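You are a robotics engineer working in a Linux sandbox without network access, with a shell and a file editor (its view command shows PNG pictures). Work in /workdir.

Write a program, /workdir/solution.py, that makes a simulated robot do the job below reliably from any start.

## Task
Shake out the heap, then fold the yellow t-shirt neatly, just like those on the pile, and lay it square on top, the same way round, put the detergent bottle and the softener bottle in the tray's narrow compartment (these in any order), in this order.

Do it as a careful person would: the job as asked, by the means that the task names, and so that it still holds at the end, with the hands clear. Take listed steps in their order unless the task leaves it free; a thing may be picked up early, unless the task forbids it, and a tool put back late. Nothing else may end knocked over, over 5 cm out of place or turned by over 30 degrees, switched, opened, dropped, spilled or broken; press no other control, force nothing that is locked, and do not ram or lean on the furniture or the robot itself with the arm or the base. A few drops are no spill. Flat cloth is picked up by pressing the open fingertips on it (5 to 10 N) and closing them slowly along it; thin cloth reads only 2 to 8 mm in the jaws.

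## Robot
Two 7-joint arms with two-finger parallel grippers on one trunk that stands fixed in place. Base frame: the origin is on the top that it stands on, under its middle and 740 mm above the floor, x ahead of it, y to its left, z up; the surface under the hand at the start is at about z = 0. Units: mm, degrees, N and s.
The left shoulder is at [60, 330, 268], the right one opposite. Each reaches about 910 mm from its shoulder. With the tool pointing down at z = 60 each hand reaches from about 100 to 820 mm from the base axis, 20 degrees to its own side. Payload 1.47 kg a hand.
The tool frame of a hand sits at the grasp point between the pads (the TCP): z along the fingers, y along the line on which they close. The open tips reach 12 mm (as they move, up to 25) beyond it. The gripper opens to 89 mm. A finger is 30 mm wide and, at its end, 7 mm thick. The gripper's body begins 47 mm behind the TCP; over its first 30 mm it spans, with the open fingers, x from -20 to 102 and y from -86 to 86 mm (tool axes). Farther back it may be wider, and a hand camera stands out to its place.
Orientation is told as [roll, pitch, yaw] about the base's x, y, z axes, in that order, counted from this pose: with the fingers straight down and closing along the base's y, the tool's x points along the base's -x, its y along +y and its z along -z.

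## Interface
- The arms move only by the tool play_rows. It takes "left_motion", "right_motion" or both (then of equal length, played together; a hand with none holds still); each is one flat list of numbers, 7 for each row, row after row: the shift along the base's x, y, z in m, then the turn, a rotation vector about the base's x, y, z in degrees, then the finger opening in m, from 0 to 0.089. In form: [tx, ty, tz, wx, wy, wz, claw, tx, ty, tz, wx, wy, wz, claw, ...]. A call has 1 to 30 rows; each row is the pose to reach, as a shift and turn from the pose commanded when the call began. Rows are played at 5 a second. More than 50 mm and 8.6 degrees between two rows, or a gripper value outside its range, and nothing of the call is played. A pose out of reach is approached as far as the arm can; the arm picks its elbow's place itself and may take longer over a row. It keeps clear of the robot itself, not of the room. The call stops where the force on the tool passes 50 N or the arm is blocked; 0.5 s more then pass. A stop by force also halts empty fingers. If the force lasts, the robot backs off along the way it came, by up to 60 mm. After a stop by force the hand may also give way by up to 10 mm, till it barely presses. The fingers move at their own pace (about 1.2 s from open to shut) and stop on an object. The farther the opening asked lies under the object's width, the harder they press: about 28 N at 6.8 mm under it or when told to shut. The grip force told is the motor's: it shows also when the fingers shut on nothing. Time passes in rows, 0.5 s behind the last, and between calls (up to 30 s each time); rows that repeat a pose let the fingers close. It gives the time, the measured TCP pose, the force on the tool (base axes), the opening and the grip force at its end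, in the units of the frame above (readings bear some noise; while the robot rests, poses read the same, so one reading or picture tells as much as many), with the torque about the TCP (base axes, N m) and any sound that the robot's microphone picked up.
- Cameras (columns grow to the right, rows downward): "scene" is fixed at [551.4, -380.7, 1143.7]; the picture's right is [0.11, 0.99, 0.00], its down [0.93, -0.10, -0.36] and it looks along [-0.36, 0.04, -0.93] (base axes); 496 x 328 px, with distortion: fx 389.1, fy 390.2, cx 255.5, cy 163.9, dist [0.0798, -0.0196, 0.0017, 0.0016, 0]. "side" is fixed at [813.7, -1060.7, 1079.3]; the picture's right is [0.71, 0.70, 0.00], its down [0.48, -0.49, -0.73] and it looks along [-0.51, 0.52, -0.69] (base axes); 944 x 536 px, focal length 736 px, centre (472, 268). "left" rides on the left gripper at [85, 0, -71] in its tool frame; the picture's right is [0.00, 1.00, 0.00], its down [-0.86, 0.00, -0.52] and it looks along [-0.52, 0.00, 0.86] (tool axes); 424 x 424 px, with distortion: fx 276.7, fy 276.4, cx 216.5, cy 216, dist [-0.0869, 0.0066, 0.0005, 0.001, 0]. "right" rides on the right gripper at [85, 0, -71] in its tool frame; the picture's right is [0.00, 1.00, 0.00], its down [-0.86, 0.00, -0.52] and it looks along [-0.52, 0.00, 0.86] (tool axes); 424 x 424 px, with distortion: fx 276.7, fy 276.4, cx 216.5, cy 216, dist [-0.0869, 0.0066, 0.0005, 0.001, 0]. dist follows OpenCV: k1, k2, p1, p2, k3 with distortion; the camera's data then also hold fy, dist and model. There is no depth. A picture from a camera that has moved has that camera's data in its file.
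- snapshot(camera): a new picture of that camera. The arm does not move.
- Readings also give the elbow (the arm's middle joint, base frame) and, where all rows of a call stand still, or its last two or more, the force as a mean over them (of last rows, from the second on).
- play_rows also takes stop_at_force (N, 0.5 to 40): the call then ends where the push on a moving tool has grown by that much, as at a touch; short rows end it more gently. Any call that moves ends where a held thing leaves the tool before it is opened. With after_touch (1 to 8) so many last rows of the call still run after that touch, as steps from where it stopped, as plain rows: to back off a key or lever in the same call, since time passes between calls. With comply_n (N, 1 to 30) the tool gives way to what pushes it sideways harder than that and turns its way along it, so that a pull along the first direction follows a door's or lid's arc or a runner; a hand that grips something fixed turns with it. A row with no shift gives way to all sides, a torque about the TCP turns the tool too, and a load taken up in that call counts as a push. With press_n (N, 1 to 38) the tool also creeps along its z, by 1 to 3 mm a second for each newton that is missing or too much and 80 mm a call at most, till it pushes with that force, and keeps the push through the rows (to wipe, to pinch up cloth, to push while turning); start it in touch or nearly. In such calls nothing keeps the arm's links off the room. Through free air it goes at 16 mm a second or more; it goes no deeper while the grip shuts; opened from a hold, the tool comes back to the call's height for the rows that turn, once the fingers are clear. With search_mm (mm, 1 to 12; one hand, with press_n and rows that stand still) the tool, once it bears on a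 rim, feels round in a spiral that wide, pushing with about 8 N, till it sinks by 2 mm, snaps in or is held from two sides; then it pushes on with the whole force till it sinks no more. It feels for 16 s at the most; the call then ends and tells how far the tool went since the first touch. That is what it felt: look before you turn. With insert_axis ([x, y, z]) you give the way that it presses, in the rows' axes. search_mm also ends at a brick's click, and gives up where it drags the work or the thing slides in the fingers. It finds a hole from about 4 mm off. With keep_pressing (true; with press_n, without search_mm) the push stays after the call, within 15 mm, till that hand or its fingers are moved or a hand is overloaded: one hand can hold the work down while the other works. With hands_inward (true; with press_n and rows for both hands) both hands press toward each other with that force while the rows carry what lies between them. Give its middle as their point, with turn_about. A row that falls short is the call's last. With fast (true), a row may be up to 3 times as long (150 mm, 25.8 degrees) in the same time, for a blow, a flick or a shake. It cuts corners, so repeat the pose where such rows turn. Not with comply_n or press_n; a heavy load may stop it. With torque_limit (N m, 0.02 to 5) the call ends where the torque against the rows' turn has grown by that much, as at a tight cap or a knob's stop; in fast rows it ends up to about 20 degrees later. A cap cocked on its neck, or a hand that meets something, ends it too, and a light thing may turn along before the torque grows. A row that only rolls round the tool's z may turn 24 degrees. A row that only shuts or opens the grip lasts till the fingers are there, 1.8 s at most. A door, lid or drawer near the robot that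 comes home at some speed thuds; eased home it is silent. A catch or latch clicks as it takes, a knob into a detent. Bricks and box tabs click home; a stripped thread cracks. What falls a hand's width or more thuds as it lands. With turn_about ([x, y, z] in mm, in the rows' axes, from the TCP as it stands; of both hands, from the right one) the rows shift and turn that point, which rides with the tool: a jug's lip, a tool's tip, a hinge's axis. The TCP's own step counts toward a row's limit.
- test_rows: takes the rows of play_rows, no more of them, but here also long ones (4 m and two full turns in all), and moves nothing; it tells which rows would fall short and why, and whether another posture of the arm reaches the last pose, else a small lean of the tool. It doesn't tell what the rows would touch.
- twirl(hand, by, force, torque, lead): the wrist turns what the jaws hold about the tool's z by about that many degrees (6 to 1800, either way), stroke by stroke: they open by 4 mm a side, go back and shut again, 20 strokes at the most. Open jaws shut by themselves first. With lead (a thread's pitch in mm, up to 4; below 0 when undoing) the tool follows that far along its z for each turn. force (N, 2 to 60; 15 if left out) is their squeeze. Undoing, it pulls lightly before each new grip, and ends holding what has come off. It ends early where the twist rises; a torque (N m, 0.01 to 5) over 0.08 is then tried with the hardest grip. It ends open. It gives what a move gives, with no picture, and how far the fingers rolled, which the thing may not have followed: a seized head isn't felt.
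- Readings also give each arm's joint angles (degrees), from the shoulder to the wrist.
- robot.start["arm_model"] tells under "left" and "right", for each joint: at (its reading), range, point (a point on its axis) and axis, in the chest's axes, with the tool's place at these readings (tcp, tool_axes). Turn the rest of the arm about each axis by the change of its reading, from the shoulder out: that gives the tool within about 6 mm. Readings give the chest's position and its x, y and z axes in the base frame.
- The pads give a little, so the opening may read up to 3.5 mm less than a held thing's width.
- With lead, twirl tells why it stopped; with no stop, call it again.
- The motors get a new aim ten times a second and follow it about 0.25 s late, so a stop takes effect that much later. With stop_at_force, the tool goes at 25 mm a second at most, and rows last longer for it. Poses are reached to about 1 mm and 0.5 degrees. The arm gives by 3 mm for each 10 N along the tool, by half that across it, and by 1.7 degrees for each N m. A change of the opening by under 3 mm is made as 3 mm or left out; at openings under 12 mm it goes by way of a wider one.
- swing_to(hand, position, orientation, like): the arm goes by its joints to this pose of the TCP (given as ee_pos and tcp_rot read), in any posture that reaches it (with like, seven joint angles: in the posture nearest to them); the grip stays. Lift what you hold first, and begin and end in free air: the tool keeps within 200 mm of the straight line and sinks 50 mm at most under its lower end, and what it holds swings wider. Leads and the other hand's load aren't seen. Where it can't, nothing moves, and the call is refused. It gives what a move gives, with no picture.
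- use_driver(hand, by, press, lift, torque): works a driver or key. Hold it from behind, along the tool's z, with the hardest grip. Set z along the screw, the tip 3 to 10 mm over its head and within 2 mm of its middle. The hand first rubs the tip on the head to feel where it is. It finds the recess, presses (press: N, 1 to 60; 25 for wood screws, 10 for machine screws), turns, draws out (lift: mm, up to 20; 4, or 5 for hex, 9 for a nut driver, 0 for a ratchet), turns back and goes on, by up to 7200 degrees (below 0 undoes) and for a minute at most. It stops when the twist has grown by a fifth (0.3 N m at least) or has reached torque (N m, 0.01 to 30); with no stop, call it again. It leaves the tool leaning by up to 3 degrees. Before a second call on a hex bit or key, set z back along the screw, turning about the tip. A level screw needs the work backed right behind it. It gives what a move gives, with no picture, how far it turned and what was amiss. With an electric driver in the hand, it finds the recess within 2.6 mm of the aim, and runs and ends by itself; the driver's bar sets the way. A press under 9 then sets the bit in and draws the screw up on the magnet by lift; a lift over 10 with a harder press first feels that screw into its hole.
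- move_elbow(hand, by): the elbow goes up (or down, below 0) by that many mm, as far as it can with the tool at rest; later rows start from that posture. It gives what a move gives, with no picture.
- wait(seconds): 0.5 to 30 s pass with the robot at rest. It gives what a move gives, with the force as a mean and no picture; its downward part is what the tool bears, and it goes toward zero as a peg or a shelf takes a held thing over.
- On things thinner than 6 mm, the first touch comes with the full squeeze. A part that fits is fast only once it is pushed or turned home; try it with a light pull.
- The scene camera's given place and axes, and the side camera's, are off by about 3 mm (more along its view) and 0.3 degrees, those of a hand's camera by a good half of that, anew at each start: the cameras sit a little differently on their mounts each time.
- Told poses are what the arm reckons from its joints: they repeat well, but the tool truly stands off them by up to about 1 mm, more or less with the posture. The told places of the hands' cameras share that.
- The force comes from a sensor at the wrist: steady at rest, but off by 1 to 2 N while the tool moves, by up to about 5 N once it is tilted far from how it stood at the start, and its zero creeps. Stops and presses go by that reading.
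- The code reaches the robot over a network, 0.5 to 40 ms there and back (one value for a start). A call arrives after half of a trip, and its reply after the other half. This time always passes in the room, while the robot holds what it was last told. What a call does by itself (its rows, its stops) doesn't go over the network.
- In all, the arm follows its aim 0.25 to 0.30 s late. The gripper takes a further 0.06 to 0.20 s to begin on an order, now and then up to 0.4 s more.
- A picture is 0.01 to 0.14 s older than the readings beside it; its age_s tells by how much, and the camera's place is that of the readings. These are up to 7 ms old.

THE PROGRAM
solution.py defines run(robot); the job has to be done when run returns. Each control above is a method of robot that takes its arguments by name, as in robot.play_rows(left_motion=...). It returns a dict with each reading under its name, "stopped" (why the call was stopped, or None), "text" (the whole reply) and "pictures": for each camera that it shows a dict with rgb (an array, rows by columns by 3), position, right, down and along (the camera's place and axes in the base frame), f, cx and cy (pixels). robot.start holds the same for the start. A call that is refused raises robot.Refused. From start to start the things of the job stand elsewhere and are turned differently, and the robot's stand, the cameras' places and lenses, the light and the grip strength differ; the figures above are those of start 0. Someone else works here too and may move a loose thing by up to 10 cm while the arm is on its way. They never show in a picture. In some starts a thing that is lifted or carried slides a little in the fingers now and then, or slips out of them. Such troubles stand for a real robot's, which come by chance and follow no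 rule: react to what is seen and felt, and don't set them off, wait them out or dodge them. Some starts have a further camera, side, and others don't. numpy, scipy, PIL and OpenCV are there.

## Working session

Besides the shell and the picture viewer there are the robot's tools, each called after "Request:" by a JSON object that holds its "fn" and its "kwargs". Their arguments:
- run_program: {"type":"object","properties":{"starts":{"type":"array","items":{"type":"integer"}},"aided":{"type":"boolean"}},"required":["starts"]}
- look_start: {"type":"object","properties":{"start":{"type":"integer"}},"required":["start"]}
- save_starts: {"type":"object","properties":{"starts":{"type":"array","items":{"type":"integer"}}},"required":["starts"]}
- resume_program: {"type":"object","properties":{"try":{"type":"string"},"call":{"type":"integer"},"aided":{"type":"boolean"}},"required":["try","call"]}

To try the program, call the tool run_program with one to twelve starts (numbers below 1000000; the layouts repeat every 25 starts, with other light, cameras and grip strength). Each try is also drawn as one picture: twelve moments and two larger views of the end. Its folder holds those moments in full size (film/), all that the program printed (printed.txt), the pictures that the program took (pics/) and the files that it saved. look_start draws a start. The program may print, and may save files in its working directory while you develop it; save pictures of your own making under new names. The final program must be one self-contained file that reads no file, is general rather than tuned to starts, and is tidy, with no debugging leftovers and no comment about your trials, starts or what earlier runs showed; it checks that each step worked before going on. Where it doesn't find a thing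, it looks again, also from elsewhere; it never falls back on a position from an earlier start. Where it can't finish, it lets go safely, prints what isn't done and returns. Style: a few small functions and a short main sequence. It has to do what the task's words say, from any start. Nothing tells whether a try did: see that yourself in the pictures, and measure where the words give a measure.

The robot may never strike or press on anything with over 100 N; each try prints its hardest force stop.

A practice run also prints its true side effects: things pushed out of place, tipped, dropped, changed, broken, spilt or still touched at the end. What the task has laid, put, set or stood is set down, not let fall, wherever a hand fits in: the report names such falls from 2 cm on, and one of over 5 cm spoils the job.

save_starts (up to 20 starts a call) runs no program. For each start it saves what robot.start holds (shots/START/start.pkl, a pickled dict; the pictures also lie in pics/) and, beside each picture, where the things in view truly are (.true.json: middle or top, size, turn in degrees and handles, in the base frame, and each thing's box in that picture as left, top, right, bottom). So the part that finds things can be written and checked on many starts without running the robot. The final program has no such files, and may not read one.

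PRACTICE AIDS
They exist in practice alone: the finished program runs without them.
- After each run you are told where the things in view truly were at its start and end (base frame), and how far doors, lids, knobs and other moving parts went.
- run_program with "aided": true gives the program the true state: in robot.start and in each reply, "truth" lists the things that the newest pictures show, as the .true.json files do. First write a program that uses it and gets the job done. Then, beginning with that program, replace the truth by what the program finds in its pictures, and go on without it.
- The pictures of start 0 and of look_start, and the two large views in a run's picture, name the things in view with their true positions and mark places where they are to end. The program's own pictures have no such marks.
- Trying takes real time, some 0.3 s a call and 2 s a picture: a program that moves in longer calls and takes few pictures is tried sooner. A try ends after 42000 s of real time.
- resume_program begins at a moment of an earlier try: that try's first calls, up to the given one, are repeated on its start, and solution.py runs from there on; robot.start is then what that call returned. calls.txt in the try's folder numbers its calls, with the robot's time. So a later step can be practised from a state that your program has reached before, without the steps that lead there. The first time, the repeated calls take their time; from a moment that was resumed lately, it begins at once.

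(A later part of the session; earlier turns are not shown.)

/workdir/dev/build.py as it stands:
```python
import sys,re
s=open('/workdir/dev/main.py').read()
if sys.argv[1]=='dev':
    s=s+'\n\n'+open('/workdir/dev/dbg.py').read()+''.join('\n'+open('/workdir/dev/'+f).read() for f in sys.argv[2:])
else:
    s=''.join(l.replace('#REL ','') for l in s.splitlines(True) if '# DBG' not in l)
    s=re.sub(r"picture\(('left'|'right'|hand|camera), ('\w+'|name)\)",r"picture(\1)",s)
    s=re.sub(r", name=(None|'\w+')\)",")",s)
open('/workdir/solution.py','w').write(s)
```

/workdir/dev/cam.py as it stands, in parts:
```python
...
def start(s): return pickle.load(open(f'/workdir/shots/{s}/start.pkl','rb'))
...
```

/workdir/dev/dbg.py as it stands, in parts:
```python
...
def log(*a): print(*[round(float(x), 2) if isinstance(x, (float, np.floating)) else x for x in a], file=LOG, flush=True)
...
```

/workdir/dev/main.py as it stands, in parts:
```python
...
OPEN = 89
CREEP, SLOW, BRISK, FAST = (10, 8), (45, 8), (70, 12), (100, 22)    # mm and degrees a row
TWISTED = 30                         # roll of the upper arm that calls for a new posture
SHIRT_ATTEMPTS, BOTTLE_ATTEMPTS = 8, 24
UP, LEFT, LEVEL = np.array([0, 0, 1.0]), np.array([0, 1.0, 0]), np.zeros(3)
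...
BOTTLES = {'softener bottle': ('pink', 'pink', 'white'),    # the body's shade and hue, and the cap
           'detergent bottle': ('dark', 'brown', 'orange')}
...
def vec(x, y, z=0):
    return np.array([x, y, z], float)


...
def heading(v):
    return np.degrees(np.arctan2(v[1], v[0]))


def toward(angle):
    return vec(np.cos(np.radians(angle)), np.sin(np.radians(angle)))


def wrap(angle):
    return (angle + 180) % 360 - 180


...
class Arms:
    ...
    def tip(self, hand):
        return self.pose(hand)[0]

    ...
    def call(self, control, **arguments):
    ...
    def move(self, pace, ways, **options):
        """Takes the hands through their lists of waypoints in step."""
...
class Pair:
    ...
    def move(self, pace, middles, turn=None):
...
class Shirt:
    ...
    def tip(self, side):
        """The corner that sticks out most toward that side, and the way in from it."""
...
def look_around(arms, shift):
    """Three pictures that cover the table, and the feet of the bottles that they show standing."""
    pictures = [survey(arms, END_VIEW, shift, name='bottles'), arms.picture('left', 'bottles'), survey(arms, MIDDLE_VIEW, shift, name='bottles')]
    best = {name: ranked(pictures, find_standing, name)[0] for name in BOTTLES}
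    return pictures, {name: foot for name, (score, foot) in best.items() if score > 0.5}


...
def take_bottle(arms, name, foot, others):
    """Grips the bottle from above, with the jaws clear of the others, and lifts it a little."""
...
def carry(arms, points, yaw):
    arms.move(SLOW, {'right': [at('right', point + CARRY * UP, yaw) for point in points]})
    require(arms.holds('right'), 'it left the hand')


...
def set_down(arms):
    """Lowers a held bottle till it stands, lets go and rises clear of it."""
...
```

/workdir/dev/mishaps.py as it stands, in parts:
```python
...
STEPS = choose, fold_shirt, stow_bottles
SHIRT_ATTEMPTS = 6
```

```bash
cd /workdir/runs; for s in 030_start3*; do echo $s $(grep -c "TIME upright" $s/log.txt) $(grep -c "PIC over" $s/log.txt) $(grep -c "TIME unwound" $s/log.txt) $(grep TOPPLE $s/log.txt | tr '\n' ' '); done; grep -E "^(MOVED|FAILED|TOPPLE|standing|lying|PIC over|TIME (upright|down))" 030_start384/log.txt | cut -c1-130 | tail -75
```

```text
030_start375 0 0 1 TOPPLE detergent bottle [260. -90. 0.] TOPPLED -23.24
030_start376 0 0 2 TOPPLE detergent bottle [ 380. -120. 0.] TOPPLED -133.58
030_start377 0 0 1 TOPPLE softener bottle [ 330. -480. 0.] TOPPLED -178.35
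030_start378 0 0 3 TOPPLE softener bottle [ 330. -480. 0.] TOPPLED -167.57
030_start379 0 0 3 TOPPLE detergent bottle [ 380. -120. 0.] TOPPLED -163.79
030_start380 0 2 3 TOPPLE detergent bottle [260. -90. 0.] TOPPLED -179.2
030_start381 0 0 2 TOPPLE detergent bottle [ 330. -180. 0.] TOPPLED -162.28
030_start382 0 0 3 TOPPLE softener bottle [ 380. -120. 0.] TOPPLED 108.66
030_start383 0 0 2 TOPPLE detergent bottle [260. -90. 0.] TOPPLED 138.18
030_start384 0 1 3 TOPPLE softener bottle [ 330. -480. 0.] TOPPLED 6.09
030_start385 0 0 2 TOPPLE softener bottle [ 400. -330. 0.] TOPPLED -173.7
030_start386 0 0 3 TOPPLE softener bottle [ 380. -120. 0.] TOPPLED 146.64
standing detergent bottle 0.84 [ 412. -583.    0.]
standing detergent bottle 0.0 [274. 203.   0.]
standing detergent bottle 0.44 [ 414. -574.    0.]
lying softener bottle 0.0 [ 154. -272.    0.] -120.0
lying softener bottle 0.12 [204. 198.   0.] 180.0
lying softener bottle 0.38 [194. 216.   0.] 124.0
lying detergent bottle 0.0 [ 410. -546.    0.] -96.0
lying detergent bottle 0.05 [248. 158.   0.] -60.0
lying detergent bottle 0.15 [238. 176.   0.] 28.0
standing detergent bottle 0.87 [ 410. -590.    0.]
FAILED stopped in row 21 (right hand): the held thing left the tool; the commanded pose is now the measured one
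MOVED detergent bottle [ 410. -586.   64.] [ 410. -595.   64.] 0 20.0
standing softener bottle 0.0 [ 164. -818.    0.]
standing softener bottle 0.99 [207. 195.   0.]
standing softener bottle 1.0 [211.1 189.4   0. ]
standing detergent bottle 0.84 [ 410. -590.    0.]
standing detergent bottle 0.0 [272. 201.   0.]
standing detergent bottle 0.26 [ 416. -578.    0.]
lying softener bottle 0.0 [ 154. -306.    0.] -124.0
lying softener bottle 0.12 [204. 199.   0.] 180.0
lying softener bottle 0.39 [194. 214.   0.] 124.0
lying detergent bottle 0.0 [ 408. -558.    0.] -96.0
lying detergent bottle 0.03 [248. 156.   0.] -60.0
lying detergent bottle 0.15 [ 412. -596.    0.] -104.0
standing detergent bottle 0.84 [ 412. -596.    0.]
FAILED stopped in row 25 (right hand): the held thing left the tool; the commanded pose is now the measured one
MOVED detergent bottle [ 410. -595.   64.] [ 411. -599.   64.] 0 -169.0
standing softener bottle 0.0 [ 172. -402.    0.]
standing softener bottle 0.99 [205. 197.   0.]
standing softener bottle 0.86 [261. 121.   0.]
standing detergent bottle 0.83 [ 414. -598.    0.]
standing detergent bottle 0.0 [274. 180.   0.]
standing detergent bottle 0.82 [ 414. -596.    0.]
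lying softener bottle 0.0 [ 146. -234.    0.] -140.0
lying softener bottle 0.26 [195. 201.   0.] 164.0
lying softener bottle 0.11 [172. 220.   0.] 140.0
lying detergent bottle 0.0 [ 398. -642.    0.] 96.0
lying detergent bottle 0.09 [248. 159.   0.] -60.0
lying detergent bottle 0.15 [239.3 171.3   0. ] 24.0
standing detergent bottle 0.87 [ 412. -602.    0.]
MOVED detergent bottle [ 411. -599.   64.] [ 286. -120.   99.] 0 10.0
FAILED stopped in row 5 (right hand): the held thing left the tool; the commanded pose is now the measured one
MOVED detergent bottle [ 286. -120.   99.] [249. -71.  64.] 0 13.0
standing softener bottle 0.0 [ 172. -300.    0.]
standing softener bottle 1.0 [205. 197.   0.]
standing softener bottle 0.83 [261.3 120.7   0. ]
standing detergent bottle 0.0 [ 229. -201.    0.]
standing detergent bottle 0.0 [258. 186.   0.]
standing detergent bottle 0.45 [266. -82.   0.]
lying softener bottle 0.0 [ 152. -357.    0.] -144.0
lying softener bottle 0.25 [196. 201.   0.] 164.0
lying softener bottle 0.11 [194. 194.   0.] -64.0
lying detergent bottle 0 [0. 0. 0.] 0.0
lying detergent bottle 0.09 [248. 158.   0.] -60.0
lying detergent bottle 0.19 [237. -66.   0.] 136.0
PIC over call 134
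lying detergent bottle 0.0 [240. -38.   0.] -96.0
standing detergent bottle 0.88 [248. -68.   0.]
FAILED no bottle is to be seen
standing softener bottle 0.0 [ 208. -812.    0.]
standing softener bottle 1.0 [205.3 196.7   0. ]
standing softener bottle 0.85 [215. 174.   0.]
standing detergent bottle 0.0 [ 229. -201.    0.]
standing detergent bottle 0.41 [248. -69.   0.]
standing detergent bottle 0.78 [254. -72.   0.]
lying softener bottle 0.0 [ 154. -319.    0.] -128.0
lying softener bottle 0.2 [196. 196.   0.] 172.0
lying softener bottle 0.25 [196. 196.   0.] -72.0
lying detergent bottle 0.0 [ 158. -790.    0.] -88.0
lying detergent bottle 0.12 [244. -82.   0.] -140.0
lying detergent bottle 0.18 [238. 174.   0.] 28.0
standing detergent bottle 0.84 [249. -68.   0.]
MOVED detergent bottle [249. -71.  64.] [ 250. -118.   98.] 2 13.0
FAILED stopped in row 5 (right hand): the held thing left the tool; the commanded pose is now the measured one
MOVED detergent bottle [ 250. -118.   98.] [229. -87.  64.] 0 10.0
```

```bash
cd /workdir/dev; sed -i "s/SHIRT_ATTEMPTS, BOTTLE_ATTEMPTS = 8, 24/SHIRT_ATTEMPTS, BOTTLE_ATTEMPTS = 8, 30/" main.py; cat > topple.py <<'E'
import zlib
def topple(arms):
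    rng = np.random.default_rng(zlib.crc32(arms.robot.start['pictures']['scene']['rgb'].tobytes()))
    feet = look_around(arms, LEVEL)[1]
    name = list(BOTTLES)[rng.integers(2)]
    goal = [vec(350, -480), vec(400, -330), vec(350, -200), vec(285, -115), vec(380, -140)][rng.integers(5)]
    d = toward(rng.uniform(0, 360))
    log('TOPPLE', name, goal, heading(d))
    try:
        take_bottle(arms, name, feet.pop(name), feet.values())
        carry(arms, [vec(arms.tip('right')[0], -540), goal], heading(d) + 180 * (abs(wrap(heading(d))) > 90))
        arms.move(SLOW, {'right': [(goal + 72 * UP, None, -38 * d, None)]})
        arms.move(SLOW, {'right': [(None, None, None, OPEN)]})
        arms.call('wait', seconds=1)
        arms.move(SLOW, {'right': [(goal + 200 * UP, None, None, None)]})
        arms.call('wait', seconds=2)
    except Failed as e:
        log('topple fail', e); set_down(arms)
STEPS = topple, stow_bottles
BOTTLE_ATTEMPTS = 14
E
python3 build.py dev topple.py
```

```text
(no output)
```

Request:
{"fn": "run_program", "kwargs": {"starts": [387,388,389,390,391,392,393,394,395,396], "aided": true}}

```text
start 387: the program ran to its end; ended at 159 s after 90 calls; force stops 0; side effects: none; picture: runs/031_start387/film.png
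truly, at the start (base frame, mm): yellow t-shirt middle [67.0, -582.0, 32.0], its own corners (two of the hem, then the upper outer ends) [[146.0, -591.0, 1.0], [73.0, -586.0, 1.0], [36.0, -476.0, 1.0], [108.0, -667.0, 1.0]], the middle of its top edge [-11.0, -544.0, 5.0], 21% lying open; detergent bottle middle [547.0, -660.0, 64.0], turned 115.0 degrees; tray's narrow compartment top [318.0, 131.0, 4.0], turned 89.0 degrees; softener bottle middle [439.0, -646.0, 64.0], turned 105.0 degrees; folded yellow t-shirt middle [489.0, 130.0, 35.0], turned 89.0 degrees; folded yellow t-shirt middle [483.0, 130.0, 14.0], turned 88.0 degrees; brown offer tray middle [446.0, 129.0, 8.0], turned 89.0 degrees
truly, at the end (base frame, mm): yellow t-shirt middle [67.0, -582.0, 32.0], its own corners (two of the hem, then the upper outer ends) [[146.0, -591.0, 1.0], [73.0, -586.0, 1.0], [36.0, -476.0, 1.0], [108.0, -667.0, 1.0]], the middle of its top edge [-11.0, -544.0, 5.0], 21% lying open; detergent bottle middle [315.0, 71.0, 68.0], turned -67.0 degrees; tray's narrow compartment top [318.0, 131.0, 4.0], turned 89.0 degrees; softener bottle middle [318.0, 157.0, 68.0], turned 56.0 degrees; folded yellow t-shirt middle [489.0, 130.0, 35.0], turned 89.0 degrees; folded yellow t-shirt middle [483.0, 130.0, 14.0], turned 88.0 degrees; brown offer tray middle [446.0, 129.0, 8.0], turned 89.0 degrees
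Going for a bottle again: the fingers missed it

start 388: the program ran to its end; ended at 142 s after 85 calls; force stops 0; side effects: none; picture: runs/031_start388/film.png
truly, at the start (base frame, mm): yellow t-shirt middle [64.0, -555.0, 32.0], its own corners (two of the hem, then the upper outer ends) [[143.0, -554.0, 1.0], [70.0, -559.0, 1.0], [19.0, -454.0, 1.0], [115.0, -635.0, 1.0]], the middle of its top edge [-19.0, -528.0, 5.0], 21% lying open; detergent bottle middle [519.0, -629.0, 64.0], turned 78.0 degrees; tray's narrow compartment top [292.0, 148.0, 4.0], turned 90.0 degrees; softener bottle middle [437.0, -654.0, 64.0], turned 102.0 degrees; folded yellow t-shirt middle [463.0, 150.0, 35.0], turned 91.0 degrees; folded yellow t-shirt middle [456.0, 149.0, 14.0], turned 90.0 degrees; brown offer tray middle [420.0, 148.0, 8.0], turned 90.0 degrees
truly, at the end (base frame, mm): yellow t-shirt middle [64.0, -555.0, 32.0], its own corners (two of the hem, then the upper outer ends) [[143.0, -554.0, 1.0], [70.0, -559.0, 1.0], [19.0, -454.0, 1.0], [115.0, -635.0, 1.0]], the middle of its top edge [-19.0, -528.0, 5.0], 21% lying open; detergent bottle middle [288.0, 79.0, 68.0], turned -102.0 degrees; tray's narrow compartment top [292.0, 148.0, 4.0], turned 90.0 degrees; softener bottle middle [290.0, 168.0, 68.0], turned -159.0 degrees; folded yellow t-shirt middle [463.0, 150.0, 35.0], turned 91.0 degrees; folded yellow t-shirt middle [456.0, 149.0, 14.0], turned 90.0 degrees; brown offer tray middle [420.0, 148.0, 8.0], turned 90.0 degrees
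Going for a bottle again: the softener bottle does not stand where it should

start 389: the program ran to its end; ended at 144 s after 80 calls; force stops 0; side effects: none; picture: runs/031_start389/film.png
truly, at the start (base frame, mm): yellow t-shirt middle [50.0, -668.0, 32.0], its own corners (two of the hem, then the upper outer ends) [[129.0, -660.0, 1.0], [57.0, -671.0, 1.0], [-3.0, -570.0, 1.0], [108.0, -742.0, 1.0]], the middle of its top edge [-35.0, -647.0, 5.0], 21% lying open; detergent bottle middle [513.0, -625.0, 64.0], turned 119.0 degrees; tray's narrow compartment top [292.0, 181.0, 4.0], turned 81.0 degrees; softener bottle middle [374.0, -627.0, 64.0], turned 81.0 degrees; folded yellow t-shirt middle [462.0, 156.0, 35.0], turned 81.0 degrees; folded yellow t-shirt middle [455.0, 162.0, 14.0], turned 80.0 degrees; brown offer tray middle [419.0, 161.0, 8.0], turned 81.0 degrees
truly, at the end (base frame, mm): yellow t-shirt middle [50.0, -668.0, 32.0], its own corners (two of the hem, then the upper outer ends) [[129.0, -660.0, 1.0], [57.0, -671.0, 1.0], [-3.0, -570.0, 1.0], [108.0, -742.0, 1.0]], the middle of its top edge [-35.0, -647.0, 5.0], 21% lying open; detergent bottle middle [294.0, 209.0, 68.0], turned -41.0 degrees; tray's narrow compartment top [292.0, 181.0, 4.0], turned 81.0 degrees; softener bottle middle [280.0, 119.0, 68.0], turned -108.0 degrees; folded yellow t-shirt middle [462.0, 156.0, 35.0], turned 81.0 degrees; folded yellow t-shirt middle [455.0, 163.0, 14.0], turned 80.0 degrees; brown offer tray middle [419.0, 161.0, 8.0], turned 81.0 degrees

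start 390: the program ran to its end; ended at 162 s after 92 calls; force stops 0; side effects: none; picture: runs/031_start390/film.png
truly, at the start (base frame, mm): yellow t-shirt middle [-14.0, -550.0, 32.0], its own corners (two of the hem, then the upper outer ends) [[65.0, -556.0, 1.0], [-8.0, -554.0, 1.0], [-49.0, -445.0, 1.0], [29.0, -634.0, 1.0]], the middle of its top edge [-94.0, -515.0, 5.0], 20% lying open; detergent bottle middle [428.0, -649.0, 64.0], turned 116.0 degrees; tray's narrow compartment top [201.0, 198.0, 4.0], turned 83.0 degrees; softener bottle middle [313.0, -628.0, 64.0], turned 65.0 degrees; folded yellow t-shirt middle [372.0, 178.0, 35.0], turned 83.0 degrees; folded yellow t-shirt middle [366.0, 183.0, 14.0], turned 82.0 degrees; brown offer tray middle [329.0, 182.0, 8.0], turned 83.0 degrees
truly, at the end (base frame, mm): yellow t-shirt middle [-14.0, -550.0, 32.0], its own corners (two of the hem, then the upper outer ends) [[65.0, -556.0, 1.0], [-8.0, -554.0, 1.0], [-49.0, -445.0, 1.0], [29.0, -634.0, 1.0]], the middle of its top edge [-94.0, -515.0, 5.0], 20% lying open; detergent bottle middle [193.0, 133.0, 68.0], turned -70.0 degrees; tray's narrow compartment top [201.0, 198.0, 4.0], turned 83.0 degrees; softener bottle middle [204.0, 224.0, 68.0], turned -166.0 degrees; folded yellow t-shirt middle [372.0, 178.0, 35.0], turned 83.0 degrees; folded yellow t-shirt middle [366.0, 183.0, 14.0], turned 82.0 degrees; brown offer tray middle [329.0, 182.0, 8.0], turned 83.0 degrees
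Going for a bottle again: the fingers missed it

start 391: the program ran to its end; ended at 149 s after 88 calls; force stops 0; side effects: none; picture: runs/031_start391/film.png
truly, at the start (base frame, mm): yellow t-shirt middle [105.0, -542.0, 32.0], its own corners (two of the hem, then the upper outer ends) [[182.0, -560.0, 1.0], [110.0, -547.0, 1.0], [85.0, -433.0, 1.0], [135.0, -631.0, 1.0]], the middle of its top edge [30.0, -496.0, 5.0], 20% lying open; detergent bottle middle [473.0, -647.0, 64.0], turned 81.0 degrees; tray's narrow compartment top [300.0, 199.0, 4.0], turned 78.0 degrees; softener bottle middle [394.0, -626.0, 64.0], turned 97.0 degrees; folded yellow t-shirt middle [468.0, 166.0, 35.0], turned 79.0 degrees; folded yellow t-shirt middle [462.0, 172.0, 14.0], turned 78.0 degrees; brown offer tray middle [425.0, 173.0, 8.0], turned 78.0 degrees
truly, at the end (base frame, mm): yellow t-shirt middle [105.0, -542.0, 32.0], its own corners (two of the hem, then the upper outer ends) [[182.0, -560.0, 1.0], [110.0, -547.0, 1.0], [85.0, -433.0, 1.0], [135.0, -631.0, 1.0]], the middle of its top edge [30.0, -496.0, 5.0], 20% lying open; detergent bottle middle [285.0, 138.0, 68.0], turned -111.0 degrees; tray's narrow compartment top [300.0, 199.0, 4.0], turned 78.0 degrees; softener bottle middle [303.0, 225.0, 68.0], turned -136.0 degrees; folded yellow t-shirt middle [468.0, 166.0, 35.0], turned 79.0 degrees; folded yellow t-shirt middle [462.0, 172.0, 14.0], turned 78.0 degrees; brown offer tray middle [425.0, 173.0, 8.0], turned 78.0 degrees
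Going for a bottle again: the fingers missed it

start 392: the program ran to its end; ended at 131 s after 74 calls; force stops 0; side effects: none; picture: runs/031_start392/film.png
truly, at the start (base frame, mm): yellow t-shirt middle [-13.0, -577.0, 32.0], its own corners (two of the hem, then the upper outer ends) [[64.0, -558.0, 1.0], [-6.0, -579.0, 1.0], [-80.0, -489.0, 1.0], [55.0, -642.0, 1.0]], the middle of its top edge [-100.0, -570.0, 5.0], 20% lying open; detergent bottle middle [419.0, -639.0, 64.0], turned 86.0 degrees; tray's narrow compartment top [197.0, 158.0, 4.0], turned 80.0 degrees; softener bottle middle [310.0, -633.0, 64.0], turned 92.0 degrees; folded yellow t-shirt middle [367.0, 130.0, 35.0], turned 81.0 degrees; folded yellow t-shirt middle [361.0, 137.0, 14.0], turned 80.0 degrees; brown offer tray middle [324.0, 136.0, 8.0], turned 80.0 degrees
truly, at the end (base frame, mm): yellow t-shirt middle [-13.0, -577.0, 32.0], its own corners (two of the hem, then the upper outer ends) [[64.0, -558.0, 1.0], [-6.0, -579.0, 1.0], [-80.0, -489.0, 1.0], [55.0, -642.0, 1.0]], the middle of its top edge [-100.0, -570.0, 5.0], 20% lying open; detergent bottle middle [201.0, 184.0, 68.0], turned 49.0 degrees; tray's narrow compartment top [197.0, 158.0, 4.0], turned 80.0 degrees; softener bottle middle [187.0, 93.0, 68.0], turned -98.0 degrees; folded yellow t-shirt middle [367.0, 130.0, 35.0], turned 81.0 degrees; folded yellow t-shirt middle [361.0, 137.0, 14.0], turned 80.0 degrees; brown offer tray middle [324.0, 136.0, 8.0], turned 80.0 degrees

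start 393: the program ran to its end; ended at 163 s after 92 calls; force stops 0; side effects: none; picture: runs/031_start393/film.png
truly, at the start (base frame, mm): yellow t-shirt middle [-50.0, -646.0, 32.0], its own corners (two of the hem, then the upper outer ends) [[30.0, -647.0, 1.0], [-43.0, -650.0, 1.0], [-92.0, -544.0, 1.0], [0.0, -727.0, 1.0]], the middle of its top edge [-132.0, -617.0, 5.0], 21% lying open; detergent bottle middle [415.0, -653.0, 64.0], turned 84.0 degrees; tray's narrow compartment top [211.0, 171.0, 4.0], turned 88.0 degrees; softener bottle middle [262.0, -629.0, 64.0], turned 76.0 degrees; folded yellow t-shirt middle [383.0, 166.0, 35.0], turned 88.0 degrees; folded yellow t-shirt middle [376.0, 167.0, 14.0], turned 87.0 degrees; brown offer tray middle [340.0, 166.0, 8.0], turned 88.0 degrees
truly, at the end (base frame, mm): yellow t-shirt middle [-50.0, -646.0, 32.0], its own corners (two of the hem, then the upper outer ends) [[30.0, -647.0, 1.0], [-43.0, -650.0, 1.0], [-92.0, -544.0, 1.0], [0.0, -727.0, 1.0]], the middle of its top edge [-132.0, -617.0, 5.0], 21% lying open; detergent bottle middle [206.0, 111.0, 68.0], turned -99.0 degrees; tray's narrow compartment top [211.0, 171.0, 4.0], turned 88.0 degrees; softener bottle middle [211.0, 200.0, 68.0], turned -71.0 degrees; folded yellow t-shirt middle [383.0, 166.0, 35.0], turned 88.0 degrees; folded yellow t-shirt middle [376.0, 167.0, 14.0], turned 87.0 degrees; brown offer tray middle [340.0, 166.0, 8.0], turned 88.0 degrees
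Going for a bottle again: the fingers missed it

start 394: the program ran to its end; ended at 160 s after 92 calls; force stops 0; side effects: none; picture: runs/031_start394/film.png
truly, at the start (base frame, mm): yellow t-shirt middle [48.0, -555.0, 32.0], its own corners (two of the hem, then the upper outer ends) [[124.0, -579.0, 1.0], [53.0, -560.0, 1.0], [37.0, -445.0, 1.0], [72.0, -646.0, 1.0]], the middle of its top edge [-23.0, -504.0, 5.0], 21% lying open; detergent bottle middle [524.0, -643.0, 64.0], turned 89.0 degrees; tray's narrow compartment top [292.0, 212.0, 4.0], turned 78.0 degrees; softener bottle middle [397.0, -650.0, 64.0], turned 87.0 degrees; folded yellow t-shirt middle [460.0, 178.0, 35.0], turned 78.0 degrees; folded yellow t-shirt middle [455.0, 183.0, 14.0], turned 77.0 degrees; brown offer tray middle [418.0, 185.0, 8.0], turned 78.0 degrees; door lever middle [-222.0, -1011.0, 281.0], turned to -0.0 degrees (shut 0.0, open 40.0)
truly, at the end (base frame, mm): yellow t-shirt middle [48.0, -555.0, 32.0], its own corners (two of the hem, then the upper outer ends) [[124.0, -579.0, 1.0], [53.0, -560.0, 1.0], [37.0, -445.0, 1.0], [72.0, -646.0, 1.0]], the middle of its top edge [-23.0, -504.0, 5.0], 21% lying open; detergent bottle middle [280.0, 153.0, 68.0], turned -103.0 degrees; tray's narrow compartment top [292.0, 212.0, 4.0], turned 78.0 degrees; softener bottle middle [299.0, 238.0, 68.0], turned -172.0 degrees; folded yellow t-shirt middle [460.0, 178.0, 35.0], turned 78.0 degrees; folded yellow t-shirt middle [455.0, 183.0, 14.0], turned 77.0 degrees; brown offer tray middle [418.0, 185.0, 8.0], turned 78.0 degrees
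truly, parts that move: door lever turns from 0 (shut) to 40 (open) degrees: -0 at the start, -0 to -0 on the way, -0 at the end
Going for a bottle again: the fingers missed it

start 395: the program ran to its end; ended at 203 s after 122 calls; force stops 0; side effects: none; picture: runs/031_start395/film.png
truly, at the start (base frame, mm): yellow t-shirt middle [121.0, -663.0, 32.0], its own corners (two of the hem, then the upper outer ends) [[201.0, -655.0, 1.0], [128.0, -667.0, 1.0], [67.0, -567.0, 1.0], [180.0, -738.0, 1.0]], the middle of its top edge [36.0, -645.0, 5.0], 21% lying open; detergent bottle middle [483.0, -664.0, 64.0], turned 78.0 degrees; tray's narrow compartment top [293.0, 148.0, 4.0], turned 101.0 degrees; softener bottle middle [369.0, -638.0, 64.0], turned 101.0 degrees; door lever middle [-222.0, -1011.0, 281.0], turned to -0.0 degrees (shut 0.0, open 40.0); folded yellow t-shirt middle [461.0, 183.0, 35.0], turned 101.0 degrees; brown offer tray middle [419.0, 173.0, 8.0], turned 101.0 degrees; folded yellow t-shirt middle [453.0, 175.0, 14.0], turned 100.0 degrees
truly, at the end (base frame, mm): yellow t-shirt middle [121.0, -663.0, 32.0], its own corners (two of the hem, then the upper outer ends) [[201.0, -655.0, 1.0], [128.0, -667.0, 1.0], [67.0, -567.0, 1.0], [180.0, -738.0, 1.0]], the middle of its top edge [36.0, -645.0, 5.0], 21% lying open; detergent bottle middle [303.0, 86.0, 68.0], turned -85.0 degrees; tray's narrow compartment top [293.0, 148.0, 4.0], turned 101.0 degrees; softener bottle middle [287.0, 176.0, 68.0], turned -113.0 degrees; folded yellow t-shirt middle [461.0, 183.0, 35.0], turned 101.0 degrees; folded yellow t-shirt middle [453.0, 175.0, 14.0], turned 100.0 degrees; brown offer tray middle [419.0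, 173.0, 8.0], turned 101.0 degrees
truly, parts that move: door lever turns from 0 (shut) to 40 (open) degrees: -0 at the start, -0 to -0 on the way, -0 at the end
Going for a bottle again: the fingers missed it
Going for a bottle again: stopped in row 1 (right hand): the held thing left the tool; the commanded pose is now the measured one
Going for a bottle again: stopped in row 7 (right hand): the held thing left the tool; the commanded pose is now the measured one

start 396: the program ran to its end; ended at 95 s after 57 calls; force stops 0; side effects: none; picture: runs/031_start396/film.png
truly, at the start (base frame, mm): yellow t-shirt middle [1.0, -673.0, 32.0], its own corners (two of the hem, then the upper outer ends) [[79.0, -657.0, 1.0], [8.0, -675.0, 1.0], [-62.0, -582.0, 1.0], [67.0, -741.0, 1.0]], the middle of its top edge [-85.0, -662.0, 5.0], 21% lying open; detergent bottle middle [390.0, -649.0, 64.0], turned 88.0 degrees; tray's narrow compartment top [203.0, 187.0, 4.0], turned 84.0 degrees; softener bottle middle [320.0, -646.0, 64.0], turned 97.0 degrees; folded yellow t-shirt middle [374.0, 171.0, 35.0], turned 85.0 degrees; folded yellow t-shirt middle [368.0, 176.0, 14.0], turned 84.0 degrees; brown offer tray middle [331.0, 174.0, 8.0], turned 84.0 degrees
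truly, at the end (base frame, mm): yellow t-shirt middle [1.0, -673.0, 32.0], its own corners (two of the hem, then the upper outer ends) [[79.0, -657.0, 1.0], [8.0, -675.0, 1.0], [-62.0, -582.0, 1.0], [67.0, -741.0, 1.0]], the middle of its top edge [-85.0, -662.0, 5.0], 21% lying open; detergent bottle middle [197.0, 126.0, 68.0], turned -97.0 degrees; tray's narrow compartment top [203.0, 187.0, 4.0], turned 84.0 degrees; softener bottle middle [206.0, 211.0, 68.0], turned 111.0 degrees; folded yellow t-shirt middle [374.0, 171.0, 35.0], turned 85.0 degrees; folded yellow t-shirt middle [368.0, 176.0, 14.0], turned 84.0 degrees; brown offer tray middle [331.0, 174.0, 8.0], turned 84.0 degrees
```

```bash
cd /workdir/runs; for s in 031_start3*; do echo $s up=$(grep -c "TIME upright" $s/log.txt) over=$(grep -c "PIC over" $s/log.txt) $(grep -A3 "PIC over" $s/log.txt | grep -E "^(lying|standing)" | awk '{print $1,$4}' | tr '\n' ' '); done; cd ../dev; sed -i 's/^SHIRT_ATTEMPTS = 6/SHIRT_ATTEMPTS = 7/' mishaps.py; python3 build.py dev mishaps.py; cp main.py main_032.py; timeout 400 python3 fake3.py 0 2>&1 | tail -4
```

```text
031_start387 up=1 over=1 lying 0.62 standing 0.79
031_start388 up=1 over=2 lying 0.86 standing 0.66 lying 0.34 standing 0.14 lying 0.0
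031_start389 up=1 over=2 lying 0.48 standing 0.15 lying 0.57 standing 0.12
031_start390 up=1 over=1 lying 0.89 standing 0.52
031_start391 up=1 over=1 lying 0.83 standing 0.62
031_start392 up=1 over=1 lying 0.71 standing 0.08
031_start393 up=1 over=1 lying 0.69 standing 0.76
031_start394 up=1 over=2 lying 0.84 standing 0.73 lying 0.37 standing 0.15 lying 0.0
031_start395 up=1 over=2 lying 0.85 standing 0.61 lying 0.2 standing 0.13 lying 0.0
031_start396 up=0 over=0
Starting the shirt again: practice: check
Not done: the shirt could not be folded neatly onto the pile
swing {'hand': 'right', 'position': [413.2, -560.0, 391.7], 'orientation': [0.0, 13.0, -180.0], 'like': [-27.999999999999996, 0, 0, 90, 0, 90, 0]}
  time 146 calls 105
```

Request:
{"fn": "run_program", "kwargs": {"starts": [412,413,414,415,416,417,418,419,420,421,422,423], "aided": true}}

```text
start 412: the program ran to its end; ended at 512 s after 268 calls; force stops 0; side effects: pressed on wally- with the arm or base; picture: runs/032_start412/film.png
truly, at the start (base frame, mm): yellow t-shirt middle [67.0, -582.0, 32.0], its own corners (two of the hem, then the upper outer ends) [[146.0, -591.0, 1.0], [73.0, -586.0, 1.0], [36.0, -476.0, 1.0], [108.0, -667.0, 1.0]], the middle of its top edge [-11.0, -544.0, 5.0], 21% lying open; detergent bottle middle [547.0, -660.0, 64.0], turned 115.0 degrees; tray's narrow compartment top [318.0, 131.0, 4.0], turned 89.0 degrees; softener bottle middle [439.0, -646.0, 64.0], turned 105.0 degrees; folded yellow t-shirt middle [489.0, 130.0, 35.0], turned 89.0 degrees; folded yellow t-shirt middle [483.0, 130.0, 14.0], turned 88.0 degrees; brown offer tray middle [446.0, 129.0, 8.0], turned 89.0 degrees
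truly, at the end (base frame, mm): yellow t-shirt middle [248.0, -284.0, 14.0], its own corners (two of the hem, then the upper outer ends) [[237.0, -103.0, 32.0], [165.0, -128.0, 7.0], [376.0, -368.0, 5.0], [367.0, -290.0, 1.0]], the middle of its top edge [202.0, -483.0, 2.0], 37% lying open; detergent bottle middle [314.0, 166.0, 68.0], turned -148.0 degrees; tray's narrow compartment top [318.0, 131.0, 4.0], turned 89.0 degrees; softener bottle middle [314.0, 71.0, 68.0], turned -77.0 degrees; folded yellow t-shirt middle [490.0, 130.0, 35.0], turned 89.0 degrees; folded yellow t-shirt middle [483.0, 130.0, 14.0], turned 88.0 degrees; brown offer tray middle [446.0, 129.0, 8.0], turned 89.0 degrees
MODE 12 check
Starting the shirt again: practice: check
Starting the shirt again: the hem does not show
Starting the shirt again: stopped in row 4 (left hand): the held thing left the tool; the commanded pose is now the measured one
Starting the shirt again: the hem does not show
Starting the shirt again: stopped in row 3 (right hand): the arm was blocked (upper arm on something outside); the commanded pose is now the measured one
Starting the shirt again: stopped in row 3 (right hand): the arm was blocked (upper arm on something outside); the commanded pose is now the measured one
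Starting the shirt again: stopped in row 3 (right hand): the arm was blocked (upper arm on something outside); the commanded pose is now the measured one
Not done: the shirt could not be folded neatly onto the pile

start 413: the simulator could not run this start; take another

start 414: the program ran to its end; ended at 606 s after 320 calls; force stops 0; side effects: none; picture: runs/032_start414/film.png
truly, at the start (base frame, mm): yellow t-shirt middle [50.0, -668.0, 32.0], its own corners (two of the hem, then the upper outer ends) [[129.0, -660.0, 1.0], [57.0, -671.0, 1.0], [-3.0, -570.0, 1.0], [108.0, -742.0, 1.0]], the middle of its top edge [-34.0, -647.0, 5.0], 21% lying open; detergent bottle middle [514.0, -625.0, 64.0], turned 119.0 degrees; tray's narrow compartment top [292.0, 181.0, 4.0], turned 81.0 degrees; softener bottle middle [374.0, -626.0, 64.0], turned 81.0 degrees; folded yellow t-shirt middle [461.0, 156.0, 35.0], turned 81.0 degrees; folded yellow t-shirt middle [455.0, 163.0, 14.0], turned 80.0 degrees; brown offer tray middle [419.0, 161.0, 8.0], turned 81.0 degrees
truly, at the end (base frame, mm): yellow t-shirt middle [472.0, 154.0, 57.0], its own corners (two of the hem, then the upper outer ends) [[393.0, 164.0, 55.0], [387.0, 189.0, 47.0], [441.0, 124.0, 54.0], [448.0, 222.0, 47.0]], the middle of its top edge [359.0, 168.0, 47.0], 27% lying open; detergent bottle middle [294.0, 209.0, 68.0], turned -70.0 degrees; tray's narrow compartment top [292.0, 181.0, 4.0], turned 81.0 degrees; softener bottle middle [280.0, 115.0, 68.0], turned -108.0 degrees; folded yellow t-shirt middle [462.0, 156.0, 35.0], turned 81.0 degrees; folded yellow t-shirt middle [456.0, 163.0, 14.0], turned 80.0 degrees; brown offer tray middle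 [419.0, 161.0, 8.0], turned 81.0 degrees
truly, parts that move: door lever turns from 0 (shut) to 40 (open) degrees: -0 at the start, -0 to -0 on the way, -0 at the end
MODE 14 ('stack', 2, 'left')
Starting the shirt again: practice: hand opened
Starting the shirt again: the hem does not show
Starting the shirt again: the front of the shirt does not show

start 415: the program ran to its end; ended at 651 s after 343 calls; force stops 0; side effects: none; picture: runs/032_start415/film.png
truly, at the start (base frame, mm): yellow t-shirt middle [-14.0, -550.0, 32.0], its own corners (two of the hem, then the upper outer ends) [[65.0, -556.0, 1.0], [-8.0, -554.0, 1.0], [-49.0, -445.0, 1.0], [29.0, -634.0, 1.0]], the middle of its top edge [-94.0, -515.0, 5.0], 20% lying open; detergent bottle middle [428.0, -649.0, 64.0], turned 116.0 degrees; tray's narrow compartment top [201.0, 198.0, 4.0], turned 83.0 degrees; softener bottle middle [313.0, -628.0, 64.0], turned 65.0 degrees; folded yellow t-shirt middle [372.0, 178.0, 35.0], turned 83.0 degrees; folded yellow t-shirt middle [366.0, 183.0, 14.0], turned 82.0 degrees; brown offer tray middle [329.0, 182.0, 8.0], turned 83.0 degrees
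truly, at the end (base frame, mm): yellow t-shirt middle [377.0, 180.0, 58.0], its own corners (two of the hem, then the upper outer ends) [[286.0, 180.0, 50.0], [275.0, 201.0, 47.0], [353.0, 165.0, 55.0], [357.0, 245.0, 47.0]], the middle of its top edge [267.0, 185.0, 56.0], 27% lying open; detergent bottle middle [204.0, 227.0, 68.0], turned -152.0 degrees; tray's narrow compartment top [202.0, 198.0, 4.0], turned 83.0 degrees; softener bottle middle [193.0, 132.0, 68.0], turned -122.0 degrees; folded yellow t-shirt middle [372.0, 178.0, 35.0], turned 83.0 degrees; folded yellow t-shirt middle [366.0, 183.0, 14.0], turned 82.0 degrees; brown offer tray middle [329.0, 182.0, 8.0], turned 83.0 degrees
MODE 15 ('stack', 4, 'right')
Starting the shirt again: practice: hand opened
Starting the shirt again: the hem does not show
Starting the shirt again: the hem does not show
Going for a bottle again: stopped in row 1 (right hand): the held thing left the tool; the commanded pose is now the measured one

start 416: the program ran to its end; ended at 758 s after 388 calls; force stops 0; side effects: none; picture: runs/032_start416/film.png
truly, at the start (base frame, mm): yellow t-shirt middle [104.0, -542.0, 32.0], its own corners (two of the hem, then the upper outer ends) [[182.0, -560.0, 1.0], [110.0, -547.0, 1.0], [85.0, -433.0, 1.0], [135.0, -632.0, 1.0]], the middle of its top edge [30.0, -496.0, 5.0], 20% lying open; detergent bottle middle [473.0, -647.0, 64.0], turned 81.0 degrees; tray's narrow compartment top [300.0, 199.0, 4.0], turned 78.0 degrees; softener bottle middle [394.0, -626.0, 64.0], turned 97.0 degrees; folded yellow t-shirt middle [468.0, 166.0, 35.0], turned 79.0 degrees; folded yellow t-shirt middle [462.0, 172.0, 14.0], turned 78.0 degrees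; brown offer tray middle [425.0, 173.0, 8.0], turned 78.0 degrees
truly, at the end (base frame, mm): yellow t-shirt middle [284.0, -296.0, 10.0], its own corners (two of the hem, then the upper outer ends) [[378.0, -106.0, 2.0], [229.0, -74.0, 2.0], [320.0, -363.0, 15.0], [456.0, -384.0, 7.0]], the middle of its top edge [221.0, -486.0, 11.0], 59% lying open; detergent bottle middle [283.0, 134.0, 68.0], turned -111.0 degrees; tray's narrow compartment top [300.0, 199.0, 4.0], turned 78.0 degrees; softener bottle middle [302.0, 223.0, 68.0], turned -168.0 degrees; folded yellow t-shirt middle [468.0, 166.0, 35.0], turned 79.0 degrees; folded yellow t-shirt middle [462.0, 172.0, 14.0], turned 78.0 degrees; brown offer tray middle [425.0, 173.0, 8.0], turned 78.0 degrees
MODE 16 ('spread', 2, 'left')
Starting the shirt again: practice: hand opened
Starting the shirt again: the hem does not show
Starting the shirt again: the hem does not show
Starting the shirt again: the front of the shirt does not show
Starting the shirt again: the hem does not show
Starting the shirt again: the hem does not show
Starting the shirt again: the hem does not show
Not done: the shirt could not be folded neatly onto the pile

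start 417: the program ran to its end; ended at 851 s after 433 calls; force stops 0; side effects: none; picture: runs/032_start417/film.png
truly, at the start (base frame, mm): yellow t-shirt middle [-13.0, -577.0, 32.0], its own corners (two of the hem, then the upper outer ends) [[64.0, -558.0, 1.0], [-6.0, -579.0, 1.0], [-80.0, -489.0, 1.0], [55.0, -642.0, 1.0]], the middle of its top edge [-100.0, -570.0, 5.0], 20% lying open; detergent bottle middle [419.0, -639.0, 64.0], turned 86.0 degrees; tray's narrow compartment top [197.0, 158.0, 4.0], turned 80.0 degrees; softener bottle middle [310.0, -633.0, 64.0], turned 92.0 degrees; folded yellow t-shirt middle [367.0, 130.0, 35.0], turned 81.0 degrees; folded yellow t-shirt middle [361.0, 137.0, 14.0], turned 80.0 degrees; brown offer tray middle [324.0, 136.0, 8.0], turned 80.0 degrees
truly, at the end (base frame, mm): yellow t-shirt middle [380.0, 134.0, 58.0], its own corners (two of the hem, then the upper outer ends) [[297.0, 153.0, 47.0], [321.0, 185.0, 50.0], [377.0, 121.0, 55.0], [363.0, 199.0, 47.0]], the middle of its top edge [272.0, 147.0, 60.0], 26% lying open; detergent bottle middle [197.0, 191.0, 68.0], turned 171.0 degrees; tray's narrow compartment top [198.0, 158.0, 4.0], turned 80.0 degrees; softener bottle middle [181.0, 102.0, 68.0], turned -97.0 degrees; folded yellow t-shirt middle [367.0, 130.0, 35.0], turned 81.0 degrees; folded yellow t-shirt middle [361.0, 137.0, 14.0], turned 80.0 degrees; brown offer tray middle [324.0, 136.0, 8.0], turned 80.0 degrees
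MODE 17 ('stack', 4, 'left')
Starting the shirt again: practice: hand opened
Starting the shirt again: the hem does not show
Starting the shirt again: the hem does not show
Starting the shirt again: the hem does not show
Starting the shirt again: the hem does not show

start 418: the program ran to its end; ended at 288 s after 158 calls; force stops 0; side effects: none; picture: runs/032_start418/film.png
truly, at the start (base frame, mm): yellow t-shirt middle [-50.0, -646.0, 32.0], its own corners (two of the hem, then the upper outer ends) [[30.0, -647.0, 1.0], [-43.0, -650.0, 1.0], [-92.0, -544.0, 1.0], [-1.0, -727.0, 1.0]], the middle of its top edge [-132.0, -617.0, 5.0], 21% lying open; detergent bottle middle [415.0, -653.0, 64.0], turned 84.0 degrees; tray's narrow compartment top [211.0, 171.0, 4.0], turned 88.0 degrees; softener bottle middle [261.0, -629.0, 64.0], turned 76.0 degrees; folded yellow t-shirt middle [383.0, 166.0, 35.0], turned 88.0 degrees; folded yellow t-shirt middle [376.0, 167.0, 14.0], turned 87.0 degrees; brown offer tray middle [340.0, 166.0, 8.0], turned 88.0 degrees
truly, at the end (base frame, mm): yellow t-shirt middle [393.0, 169.0, 57.0], its own corners (two of the hem, then the upper outer ends) [[314.0, 150.0, 49.0], [335.0, 180.0, 53.0], [378.0, 147.0, 53.0], [361.0, 225.0, 47.0]], the middle of its top edge [268.0, 172.0, 47.0], 29% lying open; detergent bottle middle [214.0, 199.0, 68.0], turned -98.0 degrees; tray's narrow compartment top [212.0, 171.0, 4.0], turned 88.0 degrees; softener bottle middle [211.0, 105.0, 68.0], turned -102.0 degrees; folded yellow t-shirt middle [384.0, 166.0, 35.0], turned 88.0 degrees; folded yellow t-shirt middle [377.0, 167.0, 14.0], turned 87.0 degrees; brown offer tray middle [340.0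, 166.0, 8.0], turned 88.0 degrees
MODE 18 top
Starting the shirt again: practice: hand opened

start 419: the program ran to its end; ended at 735 s after 382 calls; force stops 0; side effects: none; picture: runs/032_start419/film.png
truly, at the start (base frame, mm): yellow t-shirt middle [48.0, -555.0, 32.0], its own corners (two of the hem, then the upper outer ends) [[124.0, -579.0, 1.0], [53.0, -560.0, 1.0], [36.0, -445.0, 1.0], [72.0, -646.0, 1.0]], the middle of its top edge [-23.0, -503.0, 5.0], 21% lying open; detergent bottle middle [524.0, -643.0, 64.0], turned 89.0 degrees; tray's narrow compartment top [292.0, 212.0, 4.0], turned 78.0 degrees; softener bottle middle [397.0, -650.0, 64.0], turned 87.0 degrees; folded yellow t-shirt middle [460.0, 177.0, 35.0], turned 78.0 degrees; folded yellow t-shirt middle [455.0, 183.0, 14.0], turned 77.0 degrees; brown offer tray middle [418.0, 185.0, 8.0], turned 78.0 degrees
truly, at the end (base frame, mm): yellow t-shirt middle [471.0, 177.0, 57.0], its own corners (two of the hem, then the upper outer ends) [[396.0, 203.0, 57.0], [383.0, 228.0, 47.0], [442.0, 144.0, 55.0], [452.0, 243.0, 47.0]], the middle of its top edge [358.0, 196.0, 51.0], 27% lying open; detergent bottle middle [298.0, 238.0, 68.0], turned -119.0 degrees; tray's narrow compartment top [293.0, 212.0, 4.0], turned 78.0 degrees; softener bottle middle [278.0, 150.0, 68.0], turned -105.0 degrees; folded yellow t-shirt middle [461.0, 177.0, 35.0], turned 78.0 degrees; folded yellow t-shirt middle [455.0, 183.0, 14.0], turned 77.0 degrees; brown offer tray middle [418.0, 185.0, 8.0], turned 78.0 degrees
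MODE 19 ('spread', 2, 'right')
Starting the shirt again: practice: hand opened
Starting the shirt again: the shirt does not unfold
Starting the shirt again: the front of the shirt does not show
Starting the shirt again: the hem does not show
Starting the shirt again: the front of the shirt does not show
Going for a bottle again: stopped in row 12 (right hand): the held thing left the tool; the commanded pose is now the measured one
Going for a bottle again: stopped in row 1 (right hand): the held thing left the tool; the commanded pose is now the measured one

start 420: the simulator could not run this start; take another

start 421: the program ran to its end; ended at 618 s after 315 calls; force stops 0; side effects: none; picture: runs/032_start421/film.png
truly, at the start (base frame, mm): yellow t-shirt middle [1.0, -673.0, 32.0], its own corners (two of the hem, then the upper outer ends) [[79.0, -657.0, 1.0], [8.0, -675.0, 1.0], [-62.0, -582.0, 1.0], [67.0, -741.0, 1.0]], the middle of its top edge [-85.0, -662.0, 5.0], 21% lying open; detergent bottle middle [390.0, -649.0, 64.0], turned 88.0 degrees; tray's narrow compartment top [203.0, 187.0, 4.0], turned 84.0 degrees; softener bottle middle [320.0, -646.0, 64.0], turned 97.0 degrees; folded yellow t-shirt middle [374.0, 171.0, 35.0], turned 85.0 degrees; folded yellow t-shirt middle [368.0, 176.0, 14.0], turned 84.0 degrees; brown offer tray middle [331.0, 174.0, 8.0], turned 84.0 degrees
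truly, at the end (base frame, mm): yellow t-shirt middle [382.0, 173.0, 57.0], its own corners (two of the hem, then the upper outer ends) [[295.0, 185.0, 47.0], [282.0, 199.0, 47.0], [351.0, 146.0, 55.0], [373.0, 232.0, 47.0]], the middle of its top edge [272.0, 174.0, 59.0], 26% lying open; detergent bottle middle [203.0, 218.0, 68.0], turned -177.0 degrees; tray's narrow compartment top [203.0, 188.0, 4.0], turned 84.0 degrees; softener bottle middle [195.0, 126.0, 68.0], turned -88.0 degrees; folded yellow t-shirt middle [375.0, 172.0, 35.0], turned 85.0 degrees; folded yellow t-shirt middle [368.0, 176.0, 14.0], turned 84.0 degrees; brown offer tray middle [331.0, 174.0, 8.0], turned 84.0 degrees
MODE 21 check
Starting the shirt again: practice: check
Starting the shirt again: the hem does not show
Starting the shirt again: the front of the shirt does not show

start 422: the simulator could not run this start; take another

start 423: the program ran to its end; ended at 344 s after 215 calls; force stops 0; side effects: none; picture: runs/032_start423/film.png
truly, at the start (base frame, mm): yellow t-shirt middle [39.0, -615.0, 32.0], its own corners (two of the hem, then the upper outer ends) [[115.0, -593.0, 1.0], [46.0, -617.0, 1.0], [-31.0, -529.0, 1.0], [109.0, -678.0, 1.0]], the middle of its top edge [-48.0, -611.0, 5.0], 20% lying open; detergent bottle middle [529.0, -633.0, 64.0], turned 86.0 degrees; tray's narrow compartment top [309.0, 134.0, 4.0], turned 86.0 degrees; softener bottle middle [369.0, -632.0, 64.0], turned 106.0 degrees; folded yellow t-shirt middle [481.0, 125.0, 35.0], turned 87.0 degrees; folded yellow t-shirt middle [474.0, 127.0, 14.0], turned 86.0 degrees; brown offer tray middle [437.0, 126.0, 8.0], turned 86.0 degrees
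truly, at the end (base frame, mm): yellow t-shirt middle [387.0, 7.0, 35.0], its own corners (two of the hem, then the upper outer ends) [[304.0, 10.0, 9.0], [326.0, 34.0, 30.0], [372.0, 31.0, 27.0], [348.0, -24.0, 1.0]], the middle of its top edge [282.0, 10.0, 42.0], 18% lying open; detergent bottle middle [311.0, 157.0, 68.0], turned -98.0 degrees; tray's narrow compartment top [309.0, 134.0, 4.0], turned 86.0 degrees; softener bottle middle [302.0, 71.0, 68.0], turned -79.0 degrees; folded yellow t-shirt middle [481.0, 125.0, 35.0], turned 87.0 degrees; folded yellow t-shirt middle [474.0, 127.0, 14.0], turned 86.0 degrees; brown offer tray middle [437.0, 126.0, 8.0], turned 86.0 degrees
MODE 23 ('stack', 2, 'both')
Starting the shirt again: practice: hand opened
Starting the shirt again: the shirt is not to be seen
Starting the shirt again: the shirt is not to be seen
Starting the shirt again: the shirt is not to be seen
Starting the shirt again: the shirt is not to be seen
Starting the shirt again: the shirt is not to be seen
Starting the shirt again: the shirt is not to be seen
Not done: the shirt could not be folded neatly onto the pile
Going for a bottle again: the tray is not to be seen
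Going for a bottle again: the tray is not to be seen
Going for a bottle again: the tray is not to be seen
```

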